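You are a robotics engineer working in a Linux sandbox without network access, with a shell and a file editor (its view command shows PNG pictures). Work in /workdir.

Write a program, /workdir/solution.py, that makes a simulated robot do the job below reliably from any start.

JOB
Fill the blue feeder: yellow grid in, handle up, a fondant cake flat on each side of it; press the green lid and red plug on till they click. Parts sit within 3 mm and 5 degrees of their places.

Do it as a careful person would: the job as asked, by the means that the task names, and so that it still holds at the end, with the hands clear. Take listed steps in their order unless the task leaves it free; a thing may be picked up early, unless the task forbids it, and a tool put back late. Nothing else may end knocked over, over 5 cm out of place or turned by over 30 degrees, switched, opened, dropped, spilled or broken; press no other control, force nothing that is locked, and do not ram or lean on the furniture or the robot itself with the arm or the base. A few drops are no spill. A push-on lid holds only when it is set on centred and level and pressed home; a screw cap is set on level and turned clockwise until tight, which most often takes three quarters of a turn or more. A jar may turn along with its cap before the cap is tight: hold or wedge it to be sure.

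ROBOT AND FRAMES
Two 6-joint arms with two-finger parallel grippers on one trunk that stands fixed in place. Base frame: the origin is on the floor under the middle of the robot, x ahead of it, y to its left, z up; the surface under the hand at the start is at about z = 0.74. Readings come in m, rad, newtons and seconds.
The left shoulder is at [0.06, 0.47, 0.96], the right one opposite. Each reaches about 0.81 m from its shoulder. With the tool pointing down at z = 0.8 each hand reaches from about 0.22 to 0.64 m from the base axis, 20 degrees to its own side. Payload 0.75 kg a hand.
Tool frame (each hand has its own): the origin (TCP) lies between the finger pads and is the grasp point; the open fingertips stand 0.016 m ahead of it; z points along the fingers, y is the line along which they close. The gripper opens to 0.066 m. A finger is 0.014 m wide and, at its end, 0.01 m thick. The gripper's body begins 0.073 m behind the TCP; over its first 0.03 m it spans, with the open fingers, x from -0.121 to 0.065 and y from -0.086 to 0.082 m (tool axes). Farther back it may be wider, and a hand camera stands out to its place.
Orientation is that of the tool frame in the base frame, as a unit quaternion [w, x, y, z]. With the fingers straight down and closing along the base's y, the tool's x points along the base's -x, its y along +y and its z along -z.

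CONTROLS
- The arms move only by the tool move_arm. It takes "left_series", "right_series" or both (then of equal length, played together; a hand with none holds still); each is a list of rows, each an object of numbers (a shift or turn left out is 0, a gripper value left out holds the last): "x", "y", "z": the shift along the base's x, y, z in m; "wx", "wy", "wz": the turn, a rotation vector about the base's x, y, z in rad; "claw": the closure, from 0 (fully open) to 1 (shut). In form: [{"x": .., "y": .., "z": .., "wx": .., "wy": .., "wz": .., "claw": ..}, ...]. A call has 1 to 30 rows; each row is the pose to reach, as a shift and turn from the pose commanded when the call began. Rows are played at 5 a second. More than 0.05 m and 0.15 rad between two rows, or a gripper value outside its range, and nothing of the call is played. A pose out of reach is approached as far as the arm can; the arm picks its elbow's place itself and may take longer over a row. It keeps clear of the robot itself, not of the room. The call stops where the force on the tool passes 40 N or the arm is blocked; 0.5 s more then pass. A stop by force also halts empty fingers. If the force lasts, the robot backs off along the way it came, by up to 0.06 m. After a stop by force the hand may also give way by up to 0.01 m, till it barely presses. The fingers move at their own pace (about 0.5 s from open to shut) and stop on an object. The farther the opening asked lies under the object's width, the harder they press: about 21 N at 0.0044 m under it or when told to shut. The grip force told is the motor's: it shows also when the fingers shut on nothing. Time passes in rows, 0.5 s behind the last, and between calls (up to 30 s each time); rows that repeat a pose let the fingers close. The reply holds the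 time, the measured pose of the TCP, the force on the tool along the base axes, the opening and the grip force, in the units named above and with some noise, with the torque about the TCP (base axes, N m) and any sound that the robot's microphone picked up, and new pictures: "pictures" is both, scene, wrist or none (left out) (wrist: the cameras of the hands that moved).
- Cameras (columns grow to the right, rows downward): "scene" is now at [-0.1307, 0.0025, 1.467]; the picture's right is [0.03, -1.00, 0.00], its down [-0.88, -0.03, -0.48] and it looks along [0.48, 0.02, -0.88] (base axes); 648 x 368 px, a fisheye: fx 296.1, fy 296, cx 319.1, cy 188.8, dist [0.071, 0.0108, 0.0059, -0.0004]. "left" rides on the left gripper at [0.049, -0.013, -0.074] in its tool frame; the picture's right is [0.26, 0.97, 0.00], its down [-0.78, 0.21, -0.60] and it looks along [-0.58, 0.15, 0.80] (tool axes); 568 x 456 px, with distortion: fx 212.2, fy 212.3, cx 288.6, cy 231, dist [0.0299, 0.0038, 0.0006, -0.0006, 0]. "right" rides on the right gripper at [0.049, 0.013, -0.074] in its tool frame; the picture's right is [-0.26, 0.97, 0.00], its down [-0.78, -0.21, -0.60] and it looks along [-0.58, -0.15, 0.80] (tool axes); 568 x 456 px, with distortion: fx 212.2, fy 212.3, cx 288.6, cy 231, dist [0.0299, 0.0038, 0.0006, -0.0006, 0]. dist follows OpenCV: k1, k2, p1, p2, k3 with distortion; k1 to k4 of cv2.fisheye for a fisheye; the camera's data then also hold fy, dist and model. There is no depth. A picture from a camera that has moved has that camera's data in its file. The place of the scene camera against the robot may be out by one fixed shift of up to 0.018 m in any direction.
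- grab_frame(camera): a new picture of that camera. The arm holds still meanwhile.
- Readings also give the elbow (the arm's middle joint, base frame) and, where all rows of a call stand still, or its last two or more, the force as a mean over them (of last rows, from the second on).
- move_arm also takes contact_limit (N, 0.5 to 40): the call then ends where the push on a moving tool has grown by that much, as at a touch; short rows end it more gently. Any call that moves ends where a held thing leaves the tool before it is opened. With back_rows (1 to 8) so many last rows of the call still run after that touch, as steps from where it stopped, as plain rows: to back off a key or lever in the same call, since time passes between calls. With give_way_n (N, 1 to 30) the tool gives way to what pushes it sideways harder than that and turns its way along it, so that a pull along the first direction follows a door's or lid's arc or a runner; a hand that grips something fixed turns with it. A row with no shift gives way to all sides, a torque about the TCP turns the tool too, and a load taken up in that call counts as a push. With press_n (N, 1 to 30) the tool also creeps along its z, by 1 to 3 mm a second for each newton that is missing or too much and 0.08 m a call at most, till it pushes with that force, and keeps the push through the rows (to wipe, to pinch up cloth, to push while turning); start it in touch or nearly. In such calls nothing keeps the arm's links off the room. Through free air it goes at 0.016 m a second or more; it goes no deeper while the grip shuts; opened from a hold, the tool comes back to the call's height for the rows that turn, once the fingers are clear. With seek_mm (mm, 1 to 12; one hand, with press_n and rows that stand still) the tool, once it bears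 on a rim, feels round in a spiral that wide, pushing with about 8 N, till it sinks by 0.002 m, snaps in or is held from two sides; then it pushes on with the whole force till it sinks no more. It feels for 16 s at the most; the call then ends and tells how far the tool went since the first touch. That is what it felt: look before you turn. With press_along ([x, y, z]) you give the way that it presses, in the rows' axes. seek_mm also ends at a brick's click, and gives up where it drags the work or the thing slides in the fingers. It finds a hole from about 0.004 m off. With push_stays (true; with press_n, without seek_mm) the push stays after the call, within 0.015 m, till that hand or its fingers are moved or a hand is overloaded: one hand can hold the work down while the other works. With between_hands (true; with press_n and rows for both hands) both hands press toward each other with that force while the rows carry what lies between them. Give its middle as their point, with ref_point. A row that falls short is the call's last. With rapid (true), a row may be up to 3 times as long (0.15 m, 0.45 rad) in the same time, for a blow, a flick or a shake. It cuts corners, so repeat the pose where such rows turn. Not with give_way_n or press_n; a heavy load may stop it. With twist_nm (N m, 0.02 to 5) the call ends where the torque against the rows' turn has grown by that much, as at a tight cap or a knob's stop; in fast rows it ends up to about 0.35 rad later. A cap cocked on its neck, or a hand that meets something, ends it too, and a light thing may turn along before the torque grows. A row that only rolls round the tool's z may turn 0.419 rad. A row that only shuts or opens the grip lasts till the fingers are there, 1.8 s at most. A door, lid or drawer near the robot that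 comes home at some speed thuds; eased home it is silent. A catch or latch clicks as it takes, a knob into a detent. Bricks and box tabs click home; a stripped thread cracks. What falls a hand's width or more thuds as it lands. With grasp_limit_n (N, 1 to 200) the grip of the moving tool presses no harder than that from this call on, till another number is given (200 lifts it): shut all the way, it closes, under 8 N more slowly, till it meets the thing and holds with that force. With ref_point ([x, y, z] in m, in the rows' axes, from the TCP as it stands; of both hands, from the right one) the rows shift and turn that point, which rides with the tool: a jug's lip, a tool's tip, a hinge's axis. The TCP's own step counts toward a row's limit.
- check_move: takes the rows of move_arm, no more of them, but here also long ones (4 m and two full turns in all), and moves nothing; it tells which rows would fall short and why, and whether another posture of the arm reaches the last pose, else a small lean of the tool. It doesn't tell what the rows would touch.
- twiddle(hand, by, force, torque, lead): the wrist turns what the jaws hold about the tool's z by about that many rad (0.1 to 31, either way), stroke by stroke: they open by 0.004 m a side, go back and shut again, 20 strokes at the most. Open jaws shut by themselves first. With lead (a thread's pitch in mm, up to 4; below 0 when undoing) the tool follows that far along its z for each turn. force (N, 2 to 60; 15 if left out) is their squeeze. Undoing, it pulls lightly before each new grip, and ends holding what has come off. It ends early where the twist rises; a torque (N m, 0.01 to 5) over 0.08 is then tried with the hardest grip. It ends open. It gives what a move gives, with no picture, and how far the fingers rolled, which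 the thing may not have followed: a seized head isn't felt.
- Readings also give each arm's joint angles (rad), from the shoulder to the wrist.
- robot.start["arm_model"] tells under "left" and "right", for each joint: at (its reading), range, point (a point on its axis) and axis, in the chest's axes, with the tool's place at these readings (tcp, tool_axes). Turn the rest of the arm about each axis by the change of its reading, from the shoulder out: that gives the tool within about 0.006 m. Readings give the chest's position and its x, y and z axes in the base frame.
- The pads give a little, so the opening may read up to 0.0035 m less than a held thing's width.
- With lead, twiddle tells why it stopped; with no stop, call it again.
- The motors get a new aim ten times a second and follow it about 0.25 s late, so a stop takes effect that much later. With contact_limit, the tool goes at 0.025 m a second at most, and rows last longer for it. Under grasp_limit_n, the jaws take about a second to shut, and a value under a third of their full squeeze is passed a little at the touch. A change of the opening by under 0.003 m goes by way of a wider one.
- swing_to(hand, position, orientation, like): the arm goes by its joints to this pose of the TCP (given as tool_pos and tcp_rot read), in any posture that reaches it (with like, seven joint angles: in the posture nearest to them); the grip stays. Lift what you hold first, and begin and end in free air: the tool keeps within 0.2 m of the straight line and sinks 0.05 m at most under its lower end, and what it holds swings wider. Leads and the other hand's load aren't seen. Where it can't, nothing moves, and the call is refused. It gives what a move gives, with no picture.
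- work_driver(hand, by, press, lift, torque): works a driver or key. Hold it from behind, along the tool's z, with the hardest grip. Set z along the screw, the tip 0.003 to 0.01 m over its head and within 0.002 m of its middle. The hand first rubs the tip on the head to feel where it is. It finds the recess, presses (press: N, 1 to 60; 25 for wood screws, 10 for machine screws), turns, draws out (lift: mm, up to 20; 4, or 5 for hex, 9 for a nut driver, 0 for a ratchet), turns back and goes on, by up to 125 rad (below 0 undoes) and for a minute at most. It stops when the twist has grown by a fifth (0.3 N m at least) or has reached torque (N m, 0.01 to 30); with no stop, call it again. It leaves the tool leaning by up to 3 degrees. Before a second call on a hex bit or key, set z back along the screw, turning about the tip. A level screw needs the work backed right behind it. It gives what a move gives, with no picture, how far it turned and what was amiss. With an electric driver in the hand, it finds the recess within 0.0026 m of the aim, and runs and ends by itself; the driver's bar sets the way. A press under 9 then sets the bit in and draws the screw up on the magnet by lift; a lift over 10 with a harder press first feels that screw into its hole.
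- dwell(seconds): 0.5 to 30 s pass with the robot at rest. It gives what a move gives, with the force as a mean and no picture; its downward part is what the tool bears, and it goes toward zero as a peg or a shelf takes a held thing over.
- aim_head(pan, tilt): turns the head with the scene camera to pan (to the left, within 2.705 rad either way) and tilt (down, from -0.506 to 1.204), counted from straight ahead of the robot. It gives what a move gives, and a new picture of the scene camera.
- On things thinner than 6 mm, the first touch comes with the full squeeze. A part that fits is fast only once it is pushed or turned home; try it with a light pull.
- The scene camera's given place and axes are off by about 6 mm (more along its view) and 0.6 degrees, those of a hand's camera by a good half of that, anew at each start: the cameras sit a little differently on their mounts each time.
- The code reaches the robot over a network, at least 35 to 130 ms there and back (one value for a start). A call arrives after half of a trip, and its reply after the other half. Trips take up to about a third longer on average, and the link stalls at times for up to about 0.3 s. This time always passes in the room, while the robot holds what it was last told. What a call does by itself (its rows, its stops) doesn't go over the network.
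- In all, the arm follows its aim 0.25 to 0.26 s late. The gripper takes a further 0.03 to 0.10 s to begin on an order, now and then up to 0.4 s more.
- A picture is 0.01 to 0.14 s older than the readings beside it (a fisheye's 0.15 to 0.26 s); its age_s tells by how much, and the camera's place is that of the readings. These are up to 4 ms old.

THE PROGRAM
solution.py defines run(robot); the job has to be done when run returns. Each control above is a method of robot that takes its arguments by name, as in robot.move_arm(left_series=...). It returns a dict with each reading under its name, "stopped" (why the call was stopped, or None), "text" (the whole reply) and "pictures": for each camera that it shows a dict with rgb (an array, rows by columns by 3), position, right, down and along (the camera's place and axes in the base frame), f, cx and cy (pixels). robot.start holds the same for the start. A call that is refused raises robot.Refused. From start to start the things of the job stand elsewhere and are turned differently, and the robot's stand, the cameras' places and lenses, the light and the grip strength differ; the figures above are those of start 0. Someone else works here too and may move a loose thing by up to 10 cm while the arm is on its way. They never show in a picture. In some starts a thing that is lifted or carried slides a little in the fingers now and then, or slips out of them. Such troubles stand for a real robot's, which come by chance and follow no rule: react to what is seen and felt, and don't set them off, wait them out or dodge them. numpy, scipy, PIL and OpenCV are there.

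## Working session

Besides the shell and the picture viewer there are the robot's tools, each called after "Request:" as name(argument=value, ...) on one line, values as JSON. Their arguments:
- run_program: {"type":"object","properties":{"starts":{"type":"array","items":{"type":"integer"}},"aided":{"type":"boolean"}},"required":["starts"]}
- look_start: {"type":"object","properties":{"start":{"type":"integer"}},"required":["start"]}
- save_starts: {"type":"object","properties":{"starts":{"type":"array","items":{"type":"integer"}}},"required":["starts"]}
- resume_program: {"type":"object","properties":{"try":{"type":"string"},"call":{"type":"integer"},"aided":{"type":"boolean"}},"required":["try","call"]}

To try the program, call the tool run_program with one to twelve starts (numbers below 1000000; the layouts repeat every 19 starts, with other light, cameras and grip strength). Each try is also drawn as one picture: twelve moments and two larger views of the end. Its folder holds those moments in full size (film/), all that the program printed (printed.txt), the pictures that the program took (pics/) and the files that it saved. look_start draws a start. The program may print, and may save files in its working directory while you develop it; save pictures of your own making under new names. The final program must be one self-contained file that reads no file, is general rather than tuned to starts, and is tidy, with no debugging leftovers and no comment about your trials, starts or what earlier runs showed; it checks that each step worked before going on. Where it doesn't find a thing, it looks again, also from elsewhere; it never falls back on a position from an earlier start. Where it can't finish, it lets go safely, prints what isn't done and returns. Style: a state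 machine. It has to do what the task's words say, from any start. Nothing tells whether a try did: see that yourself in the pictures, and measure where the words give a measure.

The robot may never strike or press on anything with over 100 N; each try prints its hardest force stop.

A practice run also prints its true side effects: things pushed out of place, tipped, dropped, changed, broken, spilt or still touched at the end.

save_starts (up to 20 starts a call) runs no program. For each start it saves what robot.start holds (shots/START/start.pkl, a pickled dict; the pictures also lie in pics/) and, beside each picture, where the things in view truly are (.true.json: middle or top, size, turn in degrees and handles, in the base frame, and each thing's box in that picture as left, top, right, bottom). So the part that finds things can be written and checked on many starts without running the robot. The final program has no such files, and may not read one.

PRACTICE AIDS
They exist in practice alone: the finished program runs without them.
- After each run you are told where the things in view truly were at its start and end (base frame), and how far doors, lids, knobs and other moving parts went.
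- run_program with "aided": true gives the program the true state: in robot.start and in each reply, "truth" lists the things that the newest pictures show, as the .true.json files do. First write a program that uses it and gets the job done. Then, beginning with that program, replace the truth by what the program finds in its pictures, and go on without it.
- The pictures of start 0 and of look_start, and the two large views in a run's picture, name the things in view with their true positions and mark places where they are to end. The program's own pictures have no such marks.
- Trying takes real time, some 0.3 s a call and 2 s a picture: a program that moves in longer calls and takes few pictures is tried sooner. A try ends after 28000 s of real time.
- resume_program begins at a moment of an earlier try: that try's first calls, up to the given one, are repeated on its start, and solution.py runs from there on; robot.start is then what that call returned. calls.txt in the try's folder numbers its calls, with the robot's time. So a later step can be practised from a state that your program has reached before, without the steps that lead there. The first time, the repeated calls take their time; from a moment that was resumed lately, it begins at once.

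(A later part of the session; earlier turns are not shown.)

```bash
cd /workdir; head -270 dev/p9_job.py
```

```text
# ------------------------------------------------------------------ the job

HEAD_AIMS = ((0.05, 0.95), (0.5, 0.85), (-0.4, 0.85))
RIM = 54 * MM
PRESSES = {LID: (16, 24, 32), PLUG: (10, 16, 24)}
LOOSE_TOLERANCE = (1.5, 1.5, 2.0)
CAKE_TOLERANCE = (1.7, 1.4, 3.5)
TRIES_PER_STEP, TRIES_PER_GRIP, MOST_MENDS, MOST_STATES = 10, 4, 4, 400


def seems_seated(part, place, seat):
    """Whether a part lies about in a seat. The plug's lean shows poorly from afar, so it doesn't count."""
    shift = apply(place, UP * SHAPES[part].height / 2) - apply(seat, UP * SHAPES[part].height / 2)
    lean, height, distance = {PLUG: (181, 11, 8), LID: (3, 4, 3)}.get(part, (8, 8, 20))
    return lean_of(place) < lean * DEG and abs(shift[2]) < height * MM and np.hypot(*shift[:2]) < distance * MM


class Job:
    """The state machine. Each state is a method that returns the next state, or None at the end."""

    def __init__(self, robot):
        self.rig, self.refusal = Rig(robot), robot.Refused
        self.belief, self.planner = self.rig.belief, self.rig.planner
        self.todo, self.seats, self.flaws, self.fallen = list(STEPS), {}, [], set()
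        self.step = self.plan = self.origin = None
        self.holding = self.released = self.inspected = False
        self.eyes, self.vacated = [], []
        self.setbacks = self.setbacks_in_grip = self.clicks_before = self.mends = 0

    def run(self):
        state = self.survey
        state = getattr(self, getattr(self, 'resume', 'survey'))  #dev
        for count in itertools.count():
            trace('==', state.__name__, self.step.part if self.step else '')  #dev
            checkpoint(self, state)  #dev
            try:
                state = self.give_up() if count == MOST_STATES else state()
            except (Trouble, self.refusal) as trouble:
                print(f'{state.__name__}: {trouble}')
                trace('TROUBLE', trouble)  #dev
                self.setbacks += 1
                self.setbacks_in_grip += 1
                state = self.recover if self.setbacks < TRIES_PER_STEP else self.give_up
            if state is None:
                break
        undone = self.flaws + [f'the {step.part} is not in its place' for step in self.todo]
        print('Not done: ' + '; '.join(undone) if undone else 'The feeder is filled and shut.')

    # -- where things are and should be

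    @property
    def side(self):
        return self.plan.side

    @property
    def clicked(self):
        return self.step.part in PRESSES and self.rig.clicks > self.clicks_before

    def free_seats(self, step):
        return [seat for seat in step.seats
                if not any(np.allclose(seat[:3, 3], taken[:3, 3]) for taken in self.seats.values())]

    def grip_pose(self, height=0.0):
        return raised(self.belief.place(self.step.part) @ self.plan.pick, height)

    def seat_pose(self, height=0.0):
        return raised(self.belief.place(self.step.host) @ self.plan.seat, height)

    def hand_for(self, place):
        """The pose of the hand at which the held part has that pose."""
        return place @ inverse(self.belief.values[self.step.part])

    def offset(self, height=0.0):
        """The shift and turn of the part from that far above its seat, in its host's axes."""
        in_host = inverse(self.belief.place(self.step.host)) @ self.belief.place(self.step.part)
        offset = difference(in_host, raised(self.plan.seat, height))
        offset[5] *= not self.step.round
        return offset

    def fingertips_over_rim(self):
        hand = inverse(self.belief.place(FEEDER)) @ self.belief.place(self.side)
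        return apply(hand, FINGERTIPS)[:, 2].min() - RIM

    def grip_holds(self):
        opening, width = self.rig.arms[self.side].opening, self.step.grip_width
        return max(1.0 * MM, width - 4.5 * MM) < opening < width + 3 * MM

    # -- looking

    def watch(self, cameras, *names):
        """Looks at parts that have to be in sight for the step to go on."""
        if self.holding and not self.grip_holds():
            raise Trouble(f'the {self.step.part} has left the fingers')
        unseen = self.rig.look(cameras, *names)
        for name in unseen:
            if self.belief.parents[name] not in SIDES:
                self.belief.lose(name)
        if unseen:
            raise Trouble(f'the {unseen[0]} isn\'t where it was')

    def watch_seat(self):
        self.watch(self.eyes, self.step.part, self.step.host)
        trace('   offset', show(self.offset()), 'in hand', show(difference(self.belief.values[self.step.part], inverse(self.plan.grip))), true_offset(self))  #dev

    def lookouts(self):
        """Takes pictures from ever more places, and yields the views."""
        rig = self.rig
        yield rig.snap([*SIDES, 'scene'])
        free = [side for side in SIDES if not self.belief.held_by(side)]
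        for side in sorted(SIDES, key=free.__contains__, reverse=True):
            rig.park(side)
        for aim in (*HEAD_AIMS, HEAD_AIMS[0]):
            yield rig.aim_head(*aim)
        for side in free:
            sign = 1 if side == 'left' else -1
            for x, y in ((0.3, 0.4), (0.5, 0.4), (0.48, 0.15), (0.3, 0.15)):
                heading = np.arctan2(y - 0.47, x) * sign
                rig.travel(side, rig.joints_for(side, pose((x, y * sign, 0.9), hand_rotation(heading, 0))))
                yield rig.snap([side])
            rig.park(side)

    def search(self, views, name):
        if name in self.fallen:
            seat = [self.seat_pose()] if self.step.host in self.belief.known() else []
            return self.belief.search_fallen(views, name, [self.belief.place(name), *seat])
        return any(self.belief.search(camera, view, name) for camera, view in views.items())

    def find(self, *names):
        """Searches for those of the parts whose places aren't known."""
        missing, lookouts = [name for name in names if name not in self.belief.known()], self.lookouts()
        while missing:
            views = next(lookouts, None)
            if views is None:
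                self.setbacks += TRIES_PER_STEP // 2
                raise Trouble(f'the {missing[0]} is nowhere to be seen')
            missing = [name for name in missing if not self.search(views, name)]
            overlay(self.rig, list(views), names)  #dev
            trace('   searched', list(views), 'missing', missing, true_pose(self))  #dev

    def post(self, side, target, keep_clear):
        """Sets an empty hand where its camera sees the target. Returns whether there is such a place."""
        viewpoint = self.planner.viewpoint(side, target, keep_clear)
        path = None if viewpoint is None else self.planner.route(side, viewpoint)
        if path is None:
            self.rig.park(side)
            return False
        self.rig.set_opening(side, OPEN)
        if np.abs(viewpoint - self.rig.arms[side].joints).max() > 0.03:
            self.rig.follow(side, path)
        return True

    def go_near(self, name):
        """Has the nearer hand look at a part. Returns the cameras that should see it."""
        place = self.belief.place(name)
        side = SIDES[int(place[1, 3] < 0)]
        self.rig.park(other(side))
        posted = self.post(side, place, self.planner.balls(other(side), self.rig.arms[other(side)].joints))
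        return [side] * posted + ['scene']

    def post_observer(self):
        """Has the free hand look on while the part goes into its seat."""
        rig, side, step = self.rig, self.side, self.step
        postures = [rig.joints_for(side, self.hand_for(self.seat_pose(up))) for up in (step.drop, step.entry + 0.03)]
        holder = np.vstack([self.planner.balls(side, joints) for joints in (*postures, rig.arms[side].joints)])
        posted = self.post(other(side), self.seat_pose(step.entry), holder)
        self.eyes = [other(side), 'scene', side] if posted else ['scene', side]

    # -- moving the held part

    def over_seat(self, height):
        """The pose to steer the held part to, that far above its seat. A round part keeps its turn."""
        goal = self.seat_pose(height)
        spin = difference(self.belief.place(self.step.part), goal)[5] * self.step.round
        return goal @ flat_pose(0, 0, 0, spin)

    def bring_over_seat(self, height, tolerance):
        """Steers the held part that far above its seat, and looks. Returns how far off it is, in tolerances."""
        self.rig.bring(self.side, self.step.part, self.over_seat(height), tolerance)
        self.watch_seat()
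        return misfit(self.belief.place(self.step.part), self.over_seat(height), tolerance)

    def press_home(self):
        """Presses ever harder till the part clicks."""
        for force in PRESSES[self.step.part]:
            if not self.clicked:
                self.rig.bear_down(self.side, force)
                self.rig.ease_off(self.side)
                self.touched()

    def set_fingertips_on_part(self):
        """Brings the empty, half shut fingers down on top of a part that lies in its seat."""
        rig, side, part = self.rig, self.side, self.step.part
        self.released, rotation = True, self.plan.grip[:3, :3]
        tips = FINGERTIPS @ rotation.T
        touch = pose(UP * SHAPES[part].height - tips[tips[:, 2].argmin()], rotation)
        rig.set_opening(side, self.step.grip_width - 25 * MM)
        above = raised(self.belief.place(part) @ touch, 0.025)
        if sideways(difference(self.belief.place(side), above)) > 0.03:
            rig.travel(side, rig.joints_for(side, raised(above, 0.03)))
        rig.glide(side, above)
        self.watch(self.eyes, self.step.host)
        rig.bring(side, side, raised(self.belief.place(part) @ touch, 2 * MM), LOOSE_TOLERANCE)

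    def leave_in_seat(self, offset):
        """Takes the part to lie flat in its seat, shifted and turned about that far."""
        step, rest = self.step, nudged(self.plan.seat, offset * [1, 1, 0, 0, 0, 1])
        spread = variances((2.5, 2.5, 0.3), (0.3, 0.3, 2)) if step.part in CAKES else variances(1.5, (1, 1, 2))
        self.belief.put(step.part, self.belief.place(step.host) @ rest, step.host, spread)
        self.belief.loosen(self.belief.root(step.host), variances((3, 3, 0), (0, 0, 2)))
        self.released = True

    def mark_fallen(self):
        part = self.step.part
        self.belief.put(part, self.belief.place(part), None, variances(20, 20))
        self.belief.lose(part)
        self.fallen.add(part)

    def touched(self):
        """Allows for the part and its host having shifted each other."""
        self.belief.loosen(self.belief.root(self.step.host), variances((1.5, 1.5, 0), (0, 0, 1)))
        self.belief.loosen(self.step.part, variances(0.5, 1))

    # -- states

    def survey(self):
        """Takes the hands out of the head camera's sight and finds the parts."""
        for side in SIDES:
            self.rig.park(side)
        if self.rig.calibrated != set(SIDES):
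            self.rig.snap(SIDES)
            self.rig.calibrate()
        views = self.rig.aim_head(*HEAD_AIMS[0])
        for name in SHAPES:
            self.search(views, name)
        trace('known', self.belief.known())  #dev
        return self.choose

    def choose(self):
        """Picks the next step, and the hand, grip and seat for it. The cakes go in either order."""
        if not self.todo:
            return self.finish
        steps = [step for step in self.todo if step.seats is self.todo[0].seats]
        self.find(steps[0].host, *(step.part for step in steps))
        ways = [[(self.planner.plan(step, seat), step) for step, seat in zip(steps, seats)]
                for seats in itertools.permutations(self.free_seats(steps[0]))]
        way = min(ways, key=lambda way: sum(min(plan.cost, 1e3) for plan, _ in way))
        plan, self.step = min(way, key=lambda entry: (entry[1].part not in self.fallen, entry[0].cost))
        place = self.belief.place(self.step.part)
        if self.step.part in CAKES and abs(place[2, 1]) > np.sin(47 * DEG):
            plan = self.planner.rolling(self.step)
        if self.step.part == PLUG and lean_of(place) > 35 * DEG:
            plan = min(plan, self.planner.righting(self.step, self.vacated), key=lambda plan: plan.cost)
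        if plan.side is None:
            print(f'choose: no hand can take the {self.step.part} to its place')
            return self.give_up if self.inspected else self.inspect
        self.setbacks += plan.purpose != SEATING
        if self.setbacks > TRIES_PER_STEP:
            return self.give_up
        self.plan = plan
        trace('plan', self.step.part, self.side, round(self.plan.cost, 1), 'tilt', round(-np.arcsin(self.grip_pose()[2, 0]) / DEG), 'skew', round(np.arcsin(self.plan.pick[2, 1]) / DEG), plan.purpose, round(lean_of(self.seat_pose()) / DEG))  #dev
        return self.approach

    def inspect(self):
        """Looks from nearby at a part that seems out of reach, and at its host."""
        self.inspected = True
        for name in (self.step.part, self.step.host):
            self.watch(self.go_near(name), name)
        return self.choose
```

```bash
cd /workdir; tail -n +271 dev/p9_job.py; cat dev/hooks.py
```

```text
    def approach(self):
        """Goes above the part, and makes sure that it is still there and that the plan still holds."""
        rig, side, planned = self.rig, self.side, self.grip_pose()
        rig.set_opening(side, self.step.grip_width + 0.02)
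        rig.travel(side, rig.joints_for(side, self.grip_pose(0.06)))
        self.watch([side], self.step.part)
        moved = sideways(difference(self.grip_pose(), planned)) > 0.03
        return self.choose if moved or self.planner.cost(self.step, self.plan) > self.plan.cost + 5 else self.reach

    def reach(self):
        """Brings the open fingers down on either side of the part."""
        rig, side, part = self.rig, self.side, self.step.part
        hover = self.belief.top(part) - self.grip_pose()[2, 3] + 16 * MM
        for _ in range(4):
            rig.glide(side, self.grip_pose(hover))
            self.watch([side], part)
            if sideways(difference(self.belief.place(side), self.grip_pose())) < 6 * MM:
                rig.bring(side, side, self.grip_pose(), LOOSE_TOLERANCE)
                self.watch([side], part)
                miss = difference(self.belief.place(side), self.grip_pose())
                trace('   grip error', show(miss))  #dev
                if sideways(miss) < 3 * MM and (-2.5 if self.step.round else -3.5) * MM < miss[2] < 2.5 * MM:
                    return self.roll if self.plan.purpose == ROLLING else self.grasp
                if miss[2] > 8 * MM:
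                    self.belief.lose(part)
                    raise Trouble(f'the fingers have landed on something beside the {part}')
                rig.rise(side, hover)
        raise Trouble(f'the fingers won\'t come to the {part}')

    def roll(self):
        """Pushes a cake that lies on its side along the arc of its upper edge, till it falls on its flat."""
        start, end = self.grip_pose(), self.belief.place(self.step.part) @ self.plan.grip
        self.mark_fallen()
        self.rig.glide(self.side, raised(nudged(start, difference(end, start) / 2), 4 * MM))
        self.rig.glide(self.side, end)
        self.rig.rise(self.side, 0.06)
        return self.locate

    def grasp(self):
        """Shuts the fingers, which centre the part between them, and lifts it."""
        rig, side, part = self.rig, self.side, self.step.part
        self.origin, planned = self.belief.place(part), inverse(self.plan.grip)
        rig.set_opening(side, 0)
        trace('   width', rig.arms[side].opening)  #dev
        if not self.grip_holds():
            rig.set_opening(side, self.step.grip_width + 0.016)
            self.mark_fallen()
            raise Trouble(f'the fingers missed the {part}')
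        shift = difference(inverse(self.belief.place(side)) @ self.origin, planned) * [1, 0, 1, 0, 1, 0]
        spread = variances((1.5, 0.5, 1.5), (1, 2, 2.5 if part == LID else 0.7))
        self.belief.put(part, self.belief.place(side) @ nudged(planned, shift), side, spread)
        self.holding, self.setbacks_in_grip, self.mends = True, 0, 0
        self.vacated += [self.origin] * (part not in self.fallen)
        rig.rise(side, 0.03)
        self.watch([side], part)
        trace('   in hand', show(difference(self.belief.values[part], planned)))  #dev
        return self.carry

    def carry(self):
        """Takes the part above its seat, with the other hand looking on."""
        rig, side, step = self.rig, self.side, self.step
        if self.plan.purpose == RIGHTING:
            self.origin = self.seat_pose()
            return self.set_down
        self.find(step.host)
        grip = inverse(self.belief.values[step.part])
        cost, seat = self.planner.best_turn(step, side, grip, self.plan.seat, self.planner.obstacles())
        if np.isfinite(cost):
            self.plan = self.plan._replace(seat=seat)
        elif self.setbacks_in_grip:
            return self.set_down
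        self.post_observer()
        self.watch(self.eyes, step.host)
        before = rig.arms[other(side)].joints
        rig.travel(side, rig.joints_for(side, self.hand_for(self.seat_pose(step.entry + 0.03))))
        if other(side) not in self.eyes or np.abs(rig.arms[other(side)].joints - before).max() > 0.1:
            self.post_observer()
        self.belief.loosen(step.part, variances(0.3, (0.3, 1.5, 0.3)))
        self.watch_seat()
        if sideways(self.offset()) > 0.025:
            raise Trouble(f'the {step.part} hasn\'t come above its place')
        return self.align

    def align(self):
        """Brings the part right above the rim that it has to pass."""
        step, cake = self.step, self.step.part in CAKES
        for attempt in range(6):
            off = self.bring_over_seat(step.entry + 7 * MM, LOOSE_TOLERANCE if cake else step.tolerance)
            if off < 1.4 + 0.2 * attempt and leaning(self.offset()) < 2 * DEG:
                return self.lower_cake if cake else self.lower
        raise Trouble(f'the {step.part} won\'t line up with its place')

    def lower(self):
        """Lowers the part past the rim and, unless it has caught there, all the way."""
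        rig, step = self.rig, self.step
        rig.steer(self.side, step.part, self.over_seat(max(step.entry - 10 * MM, 1.5 * MM)), step.tolerance)
        self.make_sure_below(step.entry - 2.5 * MM)
        if step.part in PRESSES:
            return self.press
        rig.glide(self.side, self.hand_for(self.seat_pose(-3 * MM)))
        self.make_sure_below(5 * MM)
        return self.release

    def make_sure_below(self, height):
        self.touched()
        self.watch_seat()
        offset = self.offset()
        if offset[2] > height or sideways(offset) > 3 * MM or leaning(offset) > 3.5 * DEG:
            raise Trouble(f'the {self.step.part} has caught on the {self.step.host}')

    def lower_cake(self):
        """The fingers don't fit in beside a cake, so it is lowered till their tips are just above the rim."""
        for attempt in range(8):
            off = self.bring_over_seat(self.offset()[2] - self.fingertips_over_rim() + 4 * MM, self.step.tolerance)
            trace('   tips', round(self.fingertips_over_rim() / MM, 1), 'off', round(off, 2))  #dev
            if off < 1.15 + 0.1 * attempt and 1.3 * MM < self.fingertips_over_rim() < 7 * MM:
                return self.release
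        raise Trouble(f'the {self.step.part} won\'t come down on its place')

    def press(self):
        self.press_home()
        return self.release

    def release(self):
        """Opens the fingers and takes the hand up."""
        self.holding = False
        self.leave_in_seat(self.offset() * (self.step.part in CAKES))
        self.rig.set_opening(self.side, self.step.grip_width + 0.016)
        self.rig.rise(self.side, 0.07 - self.step.drop)
        return self.check

    def check(self):
        """Measures how the part has come to rest."""
        rig, step = self.rig, self.step
        unseen = step.part in rig.look(self.eyes, step.host, step.part)
        if unseen:
            rig.park(self.side)
            unseen = step.part in rig.look([other(self.side), 'scene'], step.host, step.part)
        offset = self.offset()
        trace('FINAL offset', step.part, show(offset), true_offset(self))  #dev
        self.released = False
        if not self.clicked:
            proud = 3.5 * MM if step.part in PRESSES else 2.5 * MM
            if unseen or abs(offset[2]) > proud or leaning(offset) > 4 * DEG:
                self.mends += 2
                self.mark_fallen()
                raise Trouble(f'the {step.part} doesn\'t lie flat in its place')
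            if step.part in PRESSES and self.mends < MOST_MENDS:
                return self.tamp
            if step.part in PRESSES:
                self.mark_fallen()
                raise Trouble(f'the {step.part} won\'t click')
        if step.part in CAKES:
            if misfit(self.belief.place(step.part), self.seat_pose(), CAKE_TOLERANCE) > 1 + 0.15 * self.mends:
                if self.mends < MOST_MENDS:
                    return self.mend
                self.flaws.append(f'the {step.part} lies off its place')
        self.seats[step.part] = self.plan.seat
        self.todo.remove(step)
        self.setbacks, self.mends, self.inspected, self.clicks_before = 0, 0, False, rig.clicks
        return self.choose

    def mend(self):
        """Slides a cake to its place with the fingertips, which hold its top better than the grid does its underside."""
        rig, side, part = self.rig, self.side, self.step.part
        self.mends += 1
        self.set_fingertips_on_part()
        rig.bear_down(side, 6)
        in_hand = inverse(self.belief.place(side)) @ self.belief.place(part)
        rig.steer(side, side, raised(self.seat_pose() @ inverse(in_hand), 0.01), (0.6, 0.5, 1.5))
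        rig.ease_off(side, 0.06)
        self.leave_in_seat(np.zeros(6))
        rig.rise(side, 0.03)
        return self.check

    def tamp(self):
        """Presses on top of a part that hasn't clicked home in the grip, or has popped loose again."""
        self.mends += 2
        self.set_fingertips_on_part()
        self.press_home()
        self.rig.rise(self.side, 0.03)
        return self.check

    def recover(self):
        """Gets the hand clear after a setback, and goes on from whatever it still holds."""
        if self.plan is None or self.step.part in self.seats:
            return self.choose
        rig, side, part = self.rig, self.side, self.step.part
        if self.holding and self.clicked:
            return self.release
        if self.holding and not self.grip_holds():
            self.holding = False
            self.mark_fallen()
        if not self.holding and rig.arms[side].opening < self.step.grip_width + 2 * MM and part not in self.fallen:
            rig.set_opening(side, self.step.grip_width + 0.012)
        underside = self.belief.place(part if self.holding else side)[2, 3]
        if underside < TABLE + 0.11:
            rig.rise(side, TABLE + 0.12 - underside)
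        if not self.holding:
            return self.check if self.released else self.locate if part in self.fallen else self.choose
        self.belief.cov += self.belief.leeway(part)
        self.watch([side], part)
        return self.carry if self.setbacks_in_grip < TRIES_PER_GRIP else self.set_down

    def locate(self):
        """Finds a part that has fallen. If it has dropped into its place, it stays there."""
        step = self.step
        self.rig.set_opening(self.side, OPEN)
        if step.host in self.belief.known():
            self.rig.look(self.eyes, step.host)
        self.find(step.host, step.part)
        place = inverse(self.belief.place(step.host)) @ self.belief.place(step.part)
        for seat in self.free_seats(step) if self.plan.purpose == SEATING and self.mends < MOST_MENDS else []:
            if self.clicked or seems_seated(step.part, place, seat):
                seat = self.planner.best_turn(step, self.side, self.plan.grip, seat, self.planner.obstacles())[1]
                self.plan = self.plan._replace(seat=seat)
                spin = wrapped(yaw_of(place) - yaw_of(seat), np.pi)
                self.leave_in_seat(np.r_[difference(place, seat)[:5], spin] * (step.part not in PRESSES))
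                return self.check
        if step.part == PLUG:
            views = self.rig.snap(self.go_near(PLUG))
            self.belief.observe(views, [LID])
            self.belief.lose(PLUG)
            self.search(views, PLUG)
            overlay(self.rig, list(views), [PLUG])  #dev
            trace('   searched near', true_pose(self))  #dev
        return self.choose

    def set_down(self):
        """Puts the held part back on the table."""
        rig, side, part = self.rig, self.side, self.step.part
        rig.travel(side, rig.joints_for(side, self.hand_for(raised(self.origin, 0.04))))
        rig.bring(side, part, self.origin, LOOSE_TOLERANCE)
        rig.ease_off(side)
        rig.set_opening(side, self.step.grip_width + 0.02)
        self.holding = False
        self.belief.put(part, self.origin, None, variances((4, 4, 0.1), (0.1, 0.1, 4)))
        rig.rise(side, 0.06)
        if part not in self.fallen:
            return self.choose
        self.mark_fallen()
        return self.locate

    def give_up(self):
        """Lets go safely."""
        try:
            if self.holding and self.clicked:
                self.release()
            elif self.holding and self.grip_holds():
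                self.set_down()
            self.finish()
        except (Trouble, self.refusal) as trouble:
            print(f'give_up: {trouble}')

    def finish(self):
        for side in sorted(SIDES, key=lambda side: self.plan is not None and side != self.side):
            self.rig.park(side)


def run(robot):
    Job(robot).run()

# ------------------------------------------------------------------ development hooks
import pickle, traceback, os, json
LOG, LINES, NOTES, JOB, DROPS = [], [], [], [], {}
TN = {'fondant feeder': FEEDER, 'bee grid': GRID, 'feeder lid': LID, 'vent plug': PLUG, 'fondant cake': 'cake'}
def show(d): return '[' + ' '.join('%.1f' % v for v in np.r_[d[:3] / MM, d[3:] / DEG]) + ']'
def trace(*a):
    LINES.append(f'{len(LOG) - 1:3d} ' + ' '.join(map(str, a)))
def frozen(job):
    j = {k: v for k, v in vars(job).items() if k not in ('rig', 'refusal', 'belief', 'planner', 'todo', 'step', 'plan', 'resume', 'state_name')}
    return pickle.dumps(dict(job=j, todo=[s.part for s in job.todo], step=job.step and job.step.part, plan=job.plan and tuple(job.plan),
        rig={k: getattr(job.rig, k) for k in ('whites', 'calibrated', 'stirred', 'clicks')},
        belief={k: v for k, v in vars(job.belief).items() if k not in ('arms', 'last')},
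        arms={s: (a.play, a.ways) for s, a in job.rig.arms.items()}))
def thaw(job, data):
    d, by = pickle.loads(data), {s.part: s for s in STEPS}
    vars(job).update(d['job']); vars(job.rig).update(d['rig']); vars(job.belief).update(d['belief'])
    job.todo, job.step, job.plan = [by[p] for p in d['todo']], by.get(d['step']), d['plan'] and Plan(*d['plan'])
    for s, a in job.rig.arms.items(): a.play, a.ways = d['arms'][s]
def checkpoint(job, state):
    JOB[:] = [job]; job.state_name = state.__name__
    LOG[-1][3].setdefault('states', []).append((state.__name__, frozen(job)))
def note(camera, name, s, surprise):
    NOTES.append(name if camera == '?' else f'{camera[0]}{camera[-1]*(camera[-1]==chr(33))}:{name[:4]} ' + (f'{s.support:.2f}/{s.edges}/{surprise:.0f}' if s else '-'))
def overlay(rig, cameras, names):
    trace('   see', '  '.join(NOTES)); NOTES.clear()
    b = rig.belief
    LOG[-1][3].update(bodies={c: [(n, p) for n, (_, p) in zip(*b.bodies(c))] for c in cameras},
                      places={n: b.place(n) for n in [*b.known(), *SIDES]}, names=names,
                      belief=pickle.dumps((b.values, b.parents, b.mounts, b.cov)), lost=set(b.lost))
def true_pose(job):
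    T = LOG[-1][2].get('truth')
    if not T or not job.step: return ''
    p = job.belief.place(job.step.part); c = apply(p, UP * SHAPES[job.step.part].height / 2)
    return 'EST %s tilt %.0f TRUE %s' % (np.round(c * 1e3), np.arccos(min(1, p[2, 2])) / DEG, sorted({(*(round(v * 1e3) for v in t['centre']), t.get('tilt')) for t in T if TN.get(t['name'], '-') in job.step.part}))
def true_offset(job):
    T = LOG[-1][2].get('truth')
    if not T: return ''
    hosts = [t for t in T if TN.get(t['name']) == job.step.host]
    parts = [t for t in T if TN.get(t['name'], '-') in job.step.part]
    if not hosts or not parts: return ''
    h, mine = hosts[0], job.belief.place(job.step.host)
    yaw = yaw_of(mine) + wrapped(h['yaw'] * DEG - yaw_of(mine), np.pi) if job.step.host == FEEDER else yaw_of(mine)
    offs = [turn(-UP * yaw) @ (np.array(p['centre']) - h['centre']) - job.plan.seat[:3, 3] * [1, 1, 0] for p in parts]
    k = int(np.argmin([np.hypot(*o[:2]) for o in offs]))
    return 'TRUE %.1f %.1f z%.0f yaw%.0f feeder %s' % (*offs[k][:2] / MM, parts[k]['centre'][2] * 1e3, wrapped(parts[k]['yaw'] * DEG - yaw, np.pi) / DEG, [round(c * 1e3) for c in h['centre']])
class Recorder:
    def __init__(s, robot):
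        s._r, s.start, s.Refused = robot, robot.start, robot.Refused
        s.rng = np.random.default_rng(int(abs(robot.start['left_contact_force'][0] * 977 + robot.start['right_joint angles'][0] * 1e4)) + CONFIG.get('seed', 0))
    def drop(s, kw):
        """test aid: opens the fingers part of the way through a move"""
        job = JOB[0] if JOB else None
        if not (job and job.holding and CONFIG.get('drops')) or job.plan.purpose != SEATING: return None
        part, key = job.step.part, job.side + '_series'
        if part not in DROPS: DROPS[part] = list(CONFIG['drops'].get(part.split()[-1], []))
        rows = kw.get(key)
        if not DROPS[part] or not rows or 'wx' not in rows[-1]: return None
        when = DROPS[part][0]
        if when == 'any': when = DROPS[part][0] = s.rng.choice(['late', 'late', 'travel', 'over', 'near'])
        if job.state_name != ('carry' if when in ('late', 'travel') else 'align' if when == 'over' else 'lower' + '_cake' * (part in CAKES)): return None
        DROPS[part].pop(0)
        cut = int(len(rows) * s.rng.uniform(*{'late': (0.7, 1.0), 'travel': (0.1, 0.7)}.get(when, (0, 0)))) + 1
        claw = float(1 - (job.step.grip_width + 0.008) / OPEN)
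        rows = [dict(r) for r in rows[:cut]]; rows[-1]['claw'] = claw
        rows += [dict(rows[-1])] * 2
        trace('   DROP', part, when, cut, len(kw[key]))
        s._r.move_arm(**{key: rows[-30:]}); LOG.append(('move_arm', {key: rows}, LOG[-1][2], {}))
        return {key: [{'claw': 1.0}, {'claw': 1.0}]}
    def __getattr__(s, name):
        def call(**kw):
            if LOG[-1][2]['t'] > CONFIG.get('cap', 1500): raise RuntimeError('dev time cap')
            dropped = name == 'move_arm' and s.drop(kw)
            rep = getattr(s._r, name)(**(dropped or kw))
            if dropped: rep = dict(rep, stopped='dropped for the test'); s.resync = True
            LOG.append((name, kw, rep, {}))
            extra = [l for l in rep['text'].split('\n') if not l.startswith(('left', 'right', 'chest', 'head', 't:', 'stops so far'))]
            if extra: trace('   TEXT', ' | '.join(extra)[:300])
            return rep
        return call
def tip_cakes():
    """test aid: rolls each cake onto its side first"""
    plain, done = Job.choose, set()
    def choose(self):
        state = plain(self)
        if state == self.approach and self.step.part in CAKES and self.step.part not in done:
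            done.add(self.step.part); plan = self.planner.rolling(self.step)
            if plan.side: self.plan = plan; trace('   DROP tip', self.step.part)
        return state
    Job.choose = choose
def run(robot):
    if CONFIG.get('tip'): tip_cakes()
    rec = Recorder(robot)
    try:
        if 'resume' in CONFIG:
            folder, call = CONFIG['resume'][:2]
            old = pickle.load(open(f'/workdir/runs/{folder}/log.pkl', 'rb'))
            LOG.extend([old[0]] + [(n, k, {**r, 'pictures': {}}, {}) for n, k, r, _ in old[1:call]] + [('resume', {}, robot.start, {})])
            rec.start = old[0][2]
            job = Job(rec)
            for a in job.rig.arms.values(): a.read(robot.start)
            job.resume, data = [st for st in old[call][3]['states'] if st[0] == CONFIG['resume'][2]][0]
            thaw(job, data); del old
            exec(CONFIG.get('patch', ''))
        else:
            LOG.append(('start', {}, robot.start, {}))
            job = Job(rec)
            job.todo = [s for s in STEPS if s.part in CONFIG.get('todo', SHAPES)]
            exec(CONFIG.get('patch', ''))
        job.run()
    except Exception:
        trace(traceback.format_exc()); print(traceback.format_exc()[-600:])
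    finally:
        open('trace.txt', 'w').write('\n'.join(LINES) + '\n')
        pickle.dump(LOG, open('log.pkl', 'wb'))
        print('t', LOG[-1][2]['t'], '; '.join(l.split('FINAL offset')[1] for l in LINES if 'FINAL' in l))
```

```bash
cd /workdir; cat dev/tr.sh; cat dev/ov.py; cat dev/lib.py; cut -c1-260 runs/029_start86/trace.txt | head -220
```

```text
#!/bin/bash
# brief trace of a run
grep -E "DROP|TROUBLE|TEXT|FINAL|searched|plan |Traceback|Error|== (mend|set_down|give_up|inspect)" /workdir/runs/$1/trace.txt | cut -c1-${2:-200}
exec(open('/workdir/dev/lib.py').read())
# usage: ov.py run calls(comma) [cams] [crop px] [scale]
log=pickle.load(open(f'runs/{sys.argv[1]}/log.pkl','rb'))
cams=sys.argv[3] if len(sys.argv)>3 else 'lrs'
ims=[]
for i in map(int,sys.argv[2].split(',')):
    name,kw,rep,ex=log[i]
    for c,p in (rep.get('pictures') or {}).items():
        if c[0] not in cams: continue
        v=View(p); b=ex.get('bodies',{}).get(c,[]); bodies=[(SHAPES[n],q) for n,q in b]
        s=4 if c=='scene' else 1.5
        if 'raw' in sys.argv: bodies=[]
        im=draw(v,bodies,s)
        pts=[v.project(q[:3,3]) for n,q in b if n==ex['names'][0]]
        cx,cy=(pts[0]*s if pts else np.array(im.shape[1::-1])/2)
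        W,H=620,520
        x0=int(np.clip(cx-W/2,0,im.shape[1]-W)); y0=int(np.clip(cy-H/2,0,im.shape[0]-H))
        ims.append(lab(im[y0:y0+H,x0:x0+W],f'{i}{c}'))
montage(ims,'my/a.png',3)
import sys,pickle,json,time,glob
for f in ('p1_geom','p2_shapes','p2b_parts','p3_view','p4_search','p5_arm','p6_belief','p7_plan'): exec(compile(open(f'/workdir/dev/{f}.py').read(),f,'exec'))
sys.path.insert(0,"/workdir/dev"); from mont import *
np.set_printoptions(precision=2,suppress=True,linewidth=200)
TN={'fondant feeder':FEEDER,'bee grid':GRID,'feeder lid':LID,'vent plug':PLUG,'fondant cake':'cake'}
def draw(view,bodies,s=2,g=.8):
    im=cv2.resize((255*(view.rgb/255)**g).astype(np.uint8),None,fx=s,fy=s,interpolation=cv2.INTER_CUBIC)
    for i in range(len(bodies)):
        try: pts,px,n,k=expected_edges(view,bodies,i)
        except Exception: continue
        for p,kk in zip(px,k): cv2.circle(im,tuple(np.round(((p+.5)*s-.5)*8).astype(int)),7,[(255,0,255),(0,255,0),(0,255,255),(255,0,0)][kk],-1,cv2.LINE_AA,3)
    return im
def restore(log,i,j=None):
    """belief as after look i (arms read from call j)"""
    arms={h:Arm(h,log[0][2]) for h in SIDES}; B=Belief(arms)
    for a in arms.values(): a.read(log[i if j is None else j][2])
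    B.values,B.parents,B.mounts,B.cov=pickle.loads(log[i][3]['belief'])
    return B
def show(d): return '[' + ' '.join('%.1f' % v for v in np.r_[d[:3] / MM, d[3:] / DEG]) + ']'
  0 mount left True
  0 mount right True
  0 == survey 
  4 known ['feeder', 'lid', 'grid', 'first cake', 'second cake', 'plug']
  4 == choose 
  4 plan grid left 3.6 tilt 0 skew 0 seating 0
  4 == approach grid
  7    see l:grid 0.98/355/2
  7 == reach grid
  9    see l:grid 0.98/391/0
 17    steer 0.8/29 0.4/26 0.2/21 0.3/18 0.1/13 0.4/10 0.5/5 1.0/2 0.3/-0 [0.2 0.5 -0.0 0.1 -0.1 -0.1]
 18    see l:grid 0.93/350/1
 18    grip error [0.9 0.6 0.0 0.2 -0.2 -0.1]
 18 == grasp grid
 19    width 0.0027
 21    see l:grid 0.97/314/0
 21    in hand [-1.0 -0.1 -0.1 0.6 -0.4 -0.0]
 21 == carry grid
 24    see r:feed 0.58/235/65  s:feed 0.92/187/43  l:feed 0.56/20/-1
 26    see l:grid 0.98/316/0  r:grid 0.31/68/-1  r:feed 0.55/137/197  s:grid 0.79/116/0  s:feed 0.60/31/1  l:feed -
 26    offset [7.0 -9.2 70.4 0.7 -1.7 0.3] in hand [-0.9 -0.1 -0.0 0.6 -0.4 0.0] TRUE 4.0 5.0 z837 yaw2 feeder [286, 66, 767]
 26 == align grid
 31    steer 2.3/10 1.9/7 1.3/4 1.3/1 0.9/1 [-0.2 -0.5 0.5 -0.5 0.1 0.3]
 32    see l:grid 0.97/315/2  r:grid 0.25/71/-1  r:feed 0.55/88/3  s:grid 0.71/92/0  s:feed 0.53/8/-1  l:feed 0.75/72/9
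 32    offset [-2.6 2.1 58.2 0.2 0.8 2.1] in hand [-0.9 -0.1 -0.1 0.6 -0.4 0.0] TRUE -3.0 15.0 z824 yaw2 feeder [286, 66, 767]
 39    steer 2.9/9 2.5/10 1.7/10 2.4/6 1.2/4 1.9/1 1.0/1 [0.3 -0.6 1.2 -0.2 -0.0 0.3]
 40    see l:grid 0.98/315/1  r:grid 0.20/69/-1  r:feed 0.52/94/2  s:grid 0.57/77/0  s:feed 0.61/14/-1  l:feed 0.78/61/2
 40    offset [-0.7 0.4 58.5 0.1 0.2 0.4] in hand [-0.9 -0.1 -0.2 0.6 -0.4 0.0] TRUE -1.0 12.0 z823 yaw0 feeder [286, 66, 767]
 40 == lower grid
 54    steer 1.2/18 0.3/14 0.4/11 1.1/10 1.8/9 3.3/6 3.3/7 1.3/7 1.2/5 2.4/1 2.9/0 2.7/0 2.0/1 1.5/1 0.9/1 [0.3 -0.5 0.8 -0.4 0.2 0.2]
 55    see l:grid 0.40/142/-1  r:grid 0.25/15/-1  r:feed 0.40/88/-1  s:grid 0.57/55/-1  s:feed 0.00/0/-1  l:feed 0.64/128/62  l!:grid 0.21/81/-1  r!:grid 0.21/28/-1  s!:grid 0.09/11/-1  l:grid 0.31/142/-1  r:grid 0.25/28/-1  s:grid 0.46/39/-1  l:grid 0.27/90/-
 55    offset [-0.2 16.3 40.9 0.3 0.5 -0.5] in hand [-0.8 -0.1 -0.2 0.7 -0.4 0.2] TRUE -0.2 10.0 z807 yaw1 feeder [283, 66, 773]
 55 TROUBLE the grid has caught on the feeder
 55 == recover grid
 57    see l:grid 0.96/280/0
 57 == carry grid
 59    see r:feed 0.16/127/-1  s:feed 0.85/70/3  l:feed -
 61    see l:grid 0.97/309/0  r:grid 0.03/43/-1  r:feed 0.20/97/-1  s:grid 0.75/100/1  s:feed 0.82/67/1  l:feed -
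 61    offset [2.9 -0.8 76.6 0.1 0.1 0.2] in hand [-1.1 -0.1 -0.9 0.7 -0.7 0.0] TRUE 4.1 -5.9 z842 yaw1 feeder [285, 66, 767]
 61 == align grid
 70    steer 3.5/11 2.8/11 1.4/11 2.8/6 2.5/6 1.2/3 1.5/-0 1.2/0 0.7/0 [-0.2 0.4 0.1 -0.1 -0.0 -0.1]
 71    see l:grid 0.98/311/1  r:grid 0.05/38/-1  r:feed 0.27/65/-1  s:grid 0.78/89/0  s:feed 0.90/64/1  l:feed 0.77/17/-1
 71    offset [0.4 -0.2 57.5 -0.0 0.2 -0.2] in hand [-1.1 -0.2 -0.9 0.8 -0.8 0.1] TRUE 1.1 -5.0 z822 yaw1 feeder [285, 66, 767]
 71 == lower grid
 89    steer 0.7/17 2.9/14 1.5/14 3.3/11 2.3/11 2.2/10 2.1/10 2.2/7 3.3/4 2.1/4 2.1/2 1.7/0 1.5/0 1.4/0 1.2/1 1.3/1 1.4/1 1.1/1 1.0/1 [0.6 0.4 1.3 0.4 -1.1 -0.1]
 90    see l:grid 0.31/125/-1  r:grid 0.29/19/-1  r:feed 0.29/88/-1  s:grid 0.44/34/-1  s:feed 0.91/86/0  l:feed 0.43/93/-1  l!:grid 0.18/71/-1  r!:grid 0.10/40/-1  s!:grid 0.05/6/-1  l:grid 0.31/124/-1  r:grid 0.27/18/-1  s:grid 0.42/32/-1  l:grid 0.28/96/-1 
 90    offset [-1.2 -1.3 41.7 -1.2 -0.1 0.4] in hand [-1.2 -0.2 -0.9 0.7 -0.8 0.0] TRUE 0.1 -4.0 z807 yaw1 feeder [288, 67, 770]
 92    see l:grid 0.94/267/2  r:grid 0.00/1/-1  r:feed 0.25/64/-1  s:grid 0.00/0/-1  s:feed 0.91/97/10  l:feed 0.92/194/10
 92    offset [-0.8 -0.7 0.7 -0.0 0.3 -0.2] in hand [-0.8 -0.2 0.0 0.8 -0.7 0.1] TRUE -1.0 -0.0 z766 yaw0 feeder [287, 69, 767]
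 92 == release grid
 94 == check grid
 95    see r:feed 0.65/162/50  r:grid 0.68/51/-1  s:feed 0.95/122/41  s:grid 0.04/23/-1  l:feed 0.77/217/14  l:grid 0.95/375/1
 95 FINAL offset grid [-0.7 -0.6 0.9 0.5 0.1 -0.2] TRUE -1.0 -0.0 z767 yaw0 feeder [287, 69, 767]
 95 == choose grid
 95 plan second cake left 0.0 tilt 0 skew 0 seating 0
 95    DROP tip second cake
 95 == approach second cake
 99    see l:seco 0.94/93/6
 99 == reach second cake
101    see l:seco 0.83/82/1
105    steer 0.8/10 0.5/8 0.8/5 0.4/0 [-0.5 0.2 0.4 0.5 -0.1 0.2]
106    see l:seco 0.79/79/0
106    grip error [-0.5 0.2 0.0 0.4 -0.1 0.1]
106 == roll second cake
109 == locate second cake
111    see r:feed 0.61/159/7  s:feed 0.90/135/4  l:feed 0.92/95/3
112    see second cake[424.6 194.6 0.1 -0.0 0.0 85.9]0.97  second cake[406.5 196.2 16.3 71.3 66.5 66.4]0.42  second cake[445.1 193.6 19.0 -74.1 -67.8 65.6]0.67  second cake[425.6 193.7 4.6 -3.7 -3.4 86.0]0.66  second cake[417.3 189.8 16.9 -4.0 -4.3 84.6]0.71  
112    searched ['left', 'right', 'scene'] missing [] EST [425. 195. 759.] tilt 0 TRUE [(282, 355, 759, 0), (412, 182, 759, 0)]
112 == choose second cake
112 plan second cake left 0.0 tilt 0 skew 0 seating 0
112 == approach second cake
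115    see l:seco 0.85/84/2
115 == reach second cake
117    see l:seco 0.88/87/0
121    steer 1.8/17 1.8/14 0.1/10 0.2/5 0.6/1 [-0.9 0.4 1.3 0.3 -0.6 0.1]
122    see l:seco 0.86/85/1
122    grip error [-1.2 0.6 0.0 0.5 -0.4 0.1]
122 == grasp second cake
123    width 0.0416
125    see l:seco 0.86/77/1
125    in hand [0.5 0.0 0.6 0.1 -0.4 -0.2]
125 == carry second cake
127    see r:feed 0.29/78/-1  s:feed 0.95/128/1  l:feed 0.77/41/1
129    see l:seco 0.85/75/0  r:seco 0.25/56/-1  r:feed 0.35/58/-1  s:seco 0.00/39/-1  s:feed 0.92/68/0  l:feed 0.93/118/2
129    offset [5.2 2.1 71.7 0.1 -1.0 0.3] in hand [0.6 0.1 0.4 0.0 -0.2 -0.2] TRUE 4.0 2.5 z838 yaw0 feeder [287, 69, 767]
129 == align second cake
133    steer 1.6/9 0.3/5 0.5/2 0.6/1 [-0.8 -0.3 0.6 -0.5 0.5 -0.4]
134    see l:seco 0.83/73/1  r:seco 0.39/48/-1  r:feed 0.39/60/-1  s:seco 0.27/33/-1  s:feed 0.78/46/-1  l:feed 0.93/126/0
134    offset [-0.1 1.3 53.9 0.6 0.5 -0.4] in hand [0.6 0.1 0.3 -0.1 -0.1 -0.2] TRUE -1.0 1.5 z820 yaw-1 feeder [287, 69, 767]
134 == lower_cake second cake
143    steer 1.8/32 1.6/27 2.7/26 0.6/25 1.1/21 1.0/16 0.6/13 0.7/9 0.6/5 0.4/1 [0.0 -0.4 0.7 -0.8 0.2 -0.1]
144    see l:seco 0.84/73/7  r:seco 0.58/32/2  r:feed 0.38/73/-1  s:seco 0.14/7/-1  s:feed 0.61/44/-1  l:feed 0.93/153/2
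144    offset [-0.5 0.3 22.4 0.3 1.0 -0.3] in hand [0.8 0.1 0.0 -0.1 0.3 -0.1] TRUE -1.0 0.5 z788 yaw-1 feeder [287, 69, 767]
144    tips 4.1 off 0.57
144 == release second cake
146 == check second cake
147    see r:feed 0.39/90/-1  r:seco 0.71/38/6  s:feed 0.77/75/22  s:seco 0.83/42/17  l:feed 0.90/225/13  l:seco 0.90/84/33
147 FINAL offset second cake [1.2 4.8 -0.2 0.1 0.1 -0.1] TRUE -3.0 1.5 z766 yaw0 feeder [287, 69, 767]
147 == mend second cake
150    see r:feed 0.64/119/129  s:feed 0.90/83/35  l:feed 0.95/166/48
156    steer 0.7/18 0.5/14 0.7/11 0.2/7 0.2/3 1.3/-2 0.4/-2 [0.3 0.6 -2.1 -0.3 -0.0 0.1]
157    press 6 [0.8, -1.3, 6.7] [0.2495, 0.0678, 0.8022]
164    steer 10.2/-10 10.0/-10 4.2/-10 3.6/-10 2.3/-10 1.7/-10 1.4/-10 0.9/-10 [0.3 -0.3 -9.6 0.3 -2.7 0.1]
166 == check second cake
167    see r:feed 0.57/124/4  r:seco 0.86/39/28  s:feed 0.88/98/4  s:seco 0.39/15/-1  l:feed 0.88/143/2  l:seco 0.86/61/143
167 FINAL offset second cake [-1.1 5.4 -0.7 0.1 -0.2 -0.1] TRUE -5.0 -4.5 z766 yaw-0 feeder [287, 69, 767]
167 == mend second cake
169    see r:feed 0.67/128/7  s:feed 0.87/88/1  l:feed 0.89/188/41
175    steer 3.5/10 1.2/10 0.3/7 0.8/2 0.5/-1 [0.0 0.8 -0.8 0.5 0.2 0.3]
176    press 6 [0.9, 0.3, 13.0] [0.25, 0.0655, 0.8019]
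181    steer 8.4/-11 8.2/-11 4.6/-10 3.6/-10 1.7/-10 0.7/-10 [0.3 0.2 -10.2 1.3 -2.2 -0.1]
183 == check second cake
184    see r:feed 0.66/134/4  r:seco 0.89/42/8  s:feed 0.76/78/2  s:seco 0.30/14/-1  l:feed 0.93/200/1  l:seco 0.56/45/113
184 FINAL offset second cake [-0.4 0.0 -0.5 0.1 -0.2 0.2] TRUE -3.0 -8.5 z766 yaw0 feeder [287, 69, 767]
184 == choose second cake
184 plan first cake left 0.5 tilt -10 skew 0 seating 0
184    DROP tip first cake
184 == approach first cake
188    see l:firs 0.86/85/7
188 == reach first cake
190    see l:firs 0.88/87/1
193    steer 0.4/10 0.8/6 0.4/1 [-0.1 -0.6 0.9 -0.2 -0.3 -0.1]
194    see l:firs 0.83/82/1
194    grip error [-0.3 0.1 0.5 -0.3 -0.6 -0.1]
194 == roll first cake
197 == locate first cake
199    see r:feed 0.61/136/4  s:feed 0.74/115/3  l:feed -
200    see first cake[287.7 365.8 -0.0 -0.0 -0.0 0.3]1.02  first cake[285.2 360.1 5.8 -13.2 3.7 -0.3]0.69  first cake[286.9 380.2 10.5 59.5 1.3 -1.1]0.67  first cake[287.2 362.8 6.4 -6.3 -1.6 0.6]0.55  first cake[298.5 365.3 19.3 -12.5 -26.0 5.9]0.17  first ca
200    searched ['left', 'right', 'scene'] missing [] EST [288. 366. 759.] tilt 0 TRUE [(264, 66, 766, 0), (282, 358, 759, 0)]
200 == choose first cake
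200 plan first cake left 0.4 tilt 0 skew 0 seating 0
200 == approach first cake
204    see l:firs 0.94/93/2
204 == reach first cake
206    see l:firs 0.90/89/0
209    steer 0.3/10 0.3/5 0.4/1 [-0.5 0.1 0.8 0.2 0.1 -0.1]
210    see l:firs 0.80/79/0
210    grip error [-0.6 0.1 0.6 0.2 0.1 0.0]
210 == grasp first cake
211    width 0.0415
213    see l:firs 0.90/62/4
213    in hand [-0.6 0.2 1.2 0.3 -1.6 0.7]
213 == carry first cake
215    see r:feed 0.56/103/20  s:feed 0.74/85/1  l:feed 0.82/33/3
218    see l:firs 0.81/71/6  r:firs 0.59/80/21  r:feed 0.63/91/37  s:firs 0.17/14/-1  s:feed 0.61/44/0  l:feed 0.71/117/81
218    offset [3.0 4.6 66.5 -0.6 -3.4 -0.0] in hand [-0.0 -0.2 0.3 -0.0 -0.0 0.2] TRUE 2.0 2.5 z831 yaw0 feeder [287, 69, 767]
218 == align first cake
223    steer 0.9/8 0.7/6 0.2/3 0.3/2 0.2/-0 [-0.0 0.3 -0.3 0.1 0.2 0.0]
224    see l:firs 0.74/66/1  r:firs 0.36/60/-1  r:feed 0.63/87/1  s:firs 0.62/25/-1  s:feed 0.59/42/0  l:feed 0.85/113/0
224    offset [0.8 0.1 53.3 0.2 0.1 0.1] in hand [-0.0 -0.1 0.3 0.0 -0.2 0.2] TRUE 1.0 -1.5 z818 yaw0 feeder [287, 69, 767]
224 == lower_cake first cake
232    steer 0.8/31 1.3/29 0.9/26 1.5/21 1.7/16 1.5/13 0.8/9 1.9/4 0.2/1 [-0.1 -0.1 0.8 -0.9 -0.1 -0.0]
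233    see l:firs 0.84/71/1  r:firs 0.73/35/2  r:feed 0.69/97/2  s:firs 0.71/14/-1  s:feed 0.58/44/0  l:feed 0.65/157/8
233    offset [0.6 -0.5 22.7 0.5 0.8 0.2] in hand [0.2 -0.2 0.2 0.0 -0.1 0.2] TRUE 0.0 -1.5 z787 yaw0 feeder [287, 69, 767]
233    tips 4.5 off 1.03
233 == release first cake
235 == check first cake
236    see r:feed 0.58/112/2  r:firs 0.67/49/1  s:feed 0.66/59/1  s:firs 0.59/14/-1  l:feed 0.79/186/3  l:firs 0.87/87/5
236 FINAL offset first cake [1.0 -1.4 -0.2 0.0 -0.2 0.4] TRUE 0.0 -1.5 z766 yaw0 feeder [287, 69, 767]
236 == mend first cake
239    see r:feed 0.62/111/1  s:feed 0.65/56/1  l:feed 0.78/144/6
243    steer 1.3/12 0.4/8 0.3/3 0.2/-0 [-0.1 0.3 -0.4 0.3 0.4 -0.0]
244    press 6 [-2.4, 4.5, 10.4] [0.32, 0.0741, 0.8023]
253    steer 3.2/-10 2.9/-10 2.9/-10 2.9/-10 3.2/-10 2.7/-10 2.6/-10 1.4/-10 1.2/-10 0.3/-9 [0.0 -0.2 -9.4 -1.1 2.0 0.0]
255 == check first cake
256    see r:feed 0.63/121/1  r:firs 0.68/49/2  s:feed 0.68/63/1  s:firs 0.72/17/-1  l:feed 0.65/122/2  l:firs 0.85/61/5
256 FINAL offset first cake [-0.4 0.2 -0.3 0.1 -0.1 0.0] TRUE 0.0 0.5 z766 yaw0 feeder [287, 68, 767]
256 == choose first cake
256 plan lid right 0.8 tilt -10 skew 0 seating 0
256 == approach lid
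262    see r:lid 0.93/203/150
262 == choose lid
262 plan lid right 0.6 tilt -10 skew 0 seating 0
262 == approach lid
264    see r:lid 0.97/190/6
264 == reach lid
266    see r:lid 0.97/193/6
272    steer 1.6/22 0.9/17 1.0/14 1.0/11 0.2/7 1.3/2 0.1/-0 [-0.1 -0.0 -0.1 0.5 -0.0 -0.1]
273    see r:lid 0.92/174/6
273    grip error [0.7 0.0 0.3 0.6 0.2 -0.3]
273 == grasp lid
274    width 0.0352
276    see r:lid 0.88/170/1
276    in hand [0.2 -0.1 0.2 0.7 0.6 -0.1]
276 == carry lid
279    see l:feed 0.90/281/2  s:feed 0.70/102/1  r:feed 0.91/126/95
282    see r:lid 0.85/148/2  l:lid 0.50/134/-1  l:feed 0.57/137/1  s:lid 0.66/98/10  s:feed 0.61/40/0  r:feed -
282    offset [3.9 -3.1 34.8 0.4 1.7 0.4] in hand [0.3 -0.0 0.4 0.4 0.3 -0.0] TRUE 3.0 -13.0 z829 yaw1 feeder [287, 68, 767]
282 == align lid
290    steer 2.6/9 1.8/8 1.5/6 0.6/4 1.3/4 1.7/1 2.1/1 0.6/0 [-0.4 -0.1 0.4 0.4 -0.6 -0.1]
291    see r:lid 0.80/154/0  l:lid 0.74/168/185  l:feed 0.75/106/32  s:lid 0.82/122/5  s:feed 0.91/50/7  r:feed -
291    offset [-2.2 -8.0 14.3 1.1 -3.1 1.3] in hand [0.2 0.0 0.4 0.6 0.5 -0.1] TRUE -5.0 -9.0 z809 yaw0 feeder [287, 68, 767]
296    steer 1.8/11 1.5/8 0.2/5 1.0/-1 1.0/0 [-0.6 -0.4 0.0 0.0 -0.2 0.2]
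297    see r:lid 0.84/149/2  l:lid 0.76/231/7  l:feed 0.69/122/6  s:lid 0.90/104/2  s:feed 0.85/30/1  r:feed -
297    offset [-1.7 -0.4 15.1 0.1 -0.0 0.1] in hand [0.2 0.0 0.4 0.5 0.4 -0.1] TRUE -3.0 0.0 z810 yaw-1 feeder [287, 68, 767]
298    steer 2.2/0 0.6/1 [0.4 0.0 0.9 0.4 0.2 -0.2]
299    see r:lid 0.82/150/1  l:lid 0.78/244/1  l:feed 0.69/104/3  s:lid 0.93/139/3  s:feed 0.85/30/1  r:feed -
299    offset [0.1 -0.5 15.5 0.3 -0.6 -0.3] in hand [0.2 0.0 0.4 0.5 0.4 -0.1] TRUE -1.0 0.0 z811 yaw-1 feeder [287, 68, 767]
299 == lower lid
306    TEXT heard: snap
306    steer 0.8/14 1.0/9 0.9/7 1.7/6 2.2/4 2.3/4 2.5/4 2.6/3 [-0.0 2.1 2.8 1.3 -0.6 0.2]
307    see r:lid 0.84/148/11  l:lid 0.84/243/2  l:feed 0.48/88/-1  s:lid 0.91/104/2  s:feed 0.44/14/-1  r:feed -  l!:feed 0.35/33/-1  s!:feed 0.87/48/-1  r!:feed 0.00/0/-1  l:feed 0.46/86/-1  s:feed 0.44/14/-1  r:feed -  l:feed 0.46/87/4  s:feed 0.00/16/-1  r:
307    offset [2.7 -0.5 4.3 -0.9 1.1 -0.3] in hand [-0.7 0.3 0.3 -0.1 -2.1 0.0] TRUE 0.0 0.0 z800 yaw-1 feeder [287, 68, 767]
307 == press lid
307 == release lid
309 == check lid
310    see l:feed 0.43/76/-1  l:lid 0.83/285/7  s:feed 0.76/18/-1  s:lid 0.89/159/2  r:feed -  r:lid 0.96/186/5  l!:feed 0.14/9/-1  s!:feed 0.91/50/-1  r!:feed 0.00/0/-1  l:feed 0.44/77/-1  s:feed 0.76/18/-1  r:feed -  l:feed 0.43/76/3  s:feed 0.74/16/-1  r:fe
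310 FINAL offset lid [1.7 -0.1 3.1 -0.6 0.9 -0.5] TRUE 0.0 0.0 z800 yaw-1 feeder [287, 68, 767]
310 == choose lid
310 plan plug right 0.8 tilt -10 skew 0 seating 1
310 == approach plug
314    see r:plug 0.87/46/23
314 == reach plug
316    see r:plug 0.90/66/6
321    steer 0.7/16 0.5/13 0.9/9 0.9/6 0.1/3 0.5/0 [-0.5 0.4 0.2 -0.0 1.0 -0.3]
322    see r:plug 0.88/60/2
322    grip error [0.4 1.0 0.3 -0.0 1.0 -0.3]
322 == grasp plug
323    width 0.0288
325    see r:plug 0.74/54/1
```

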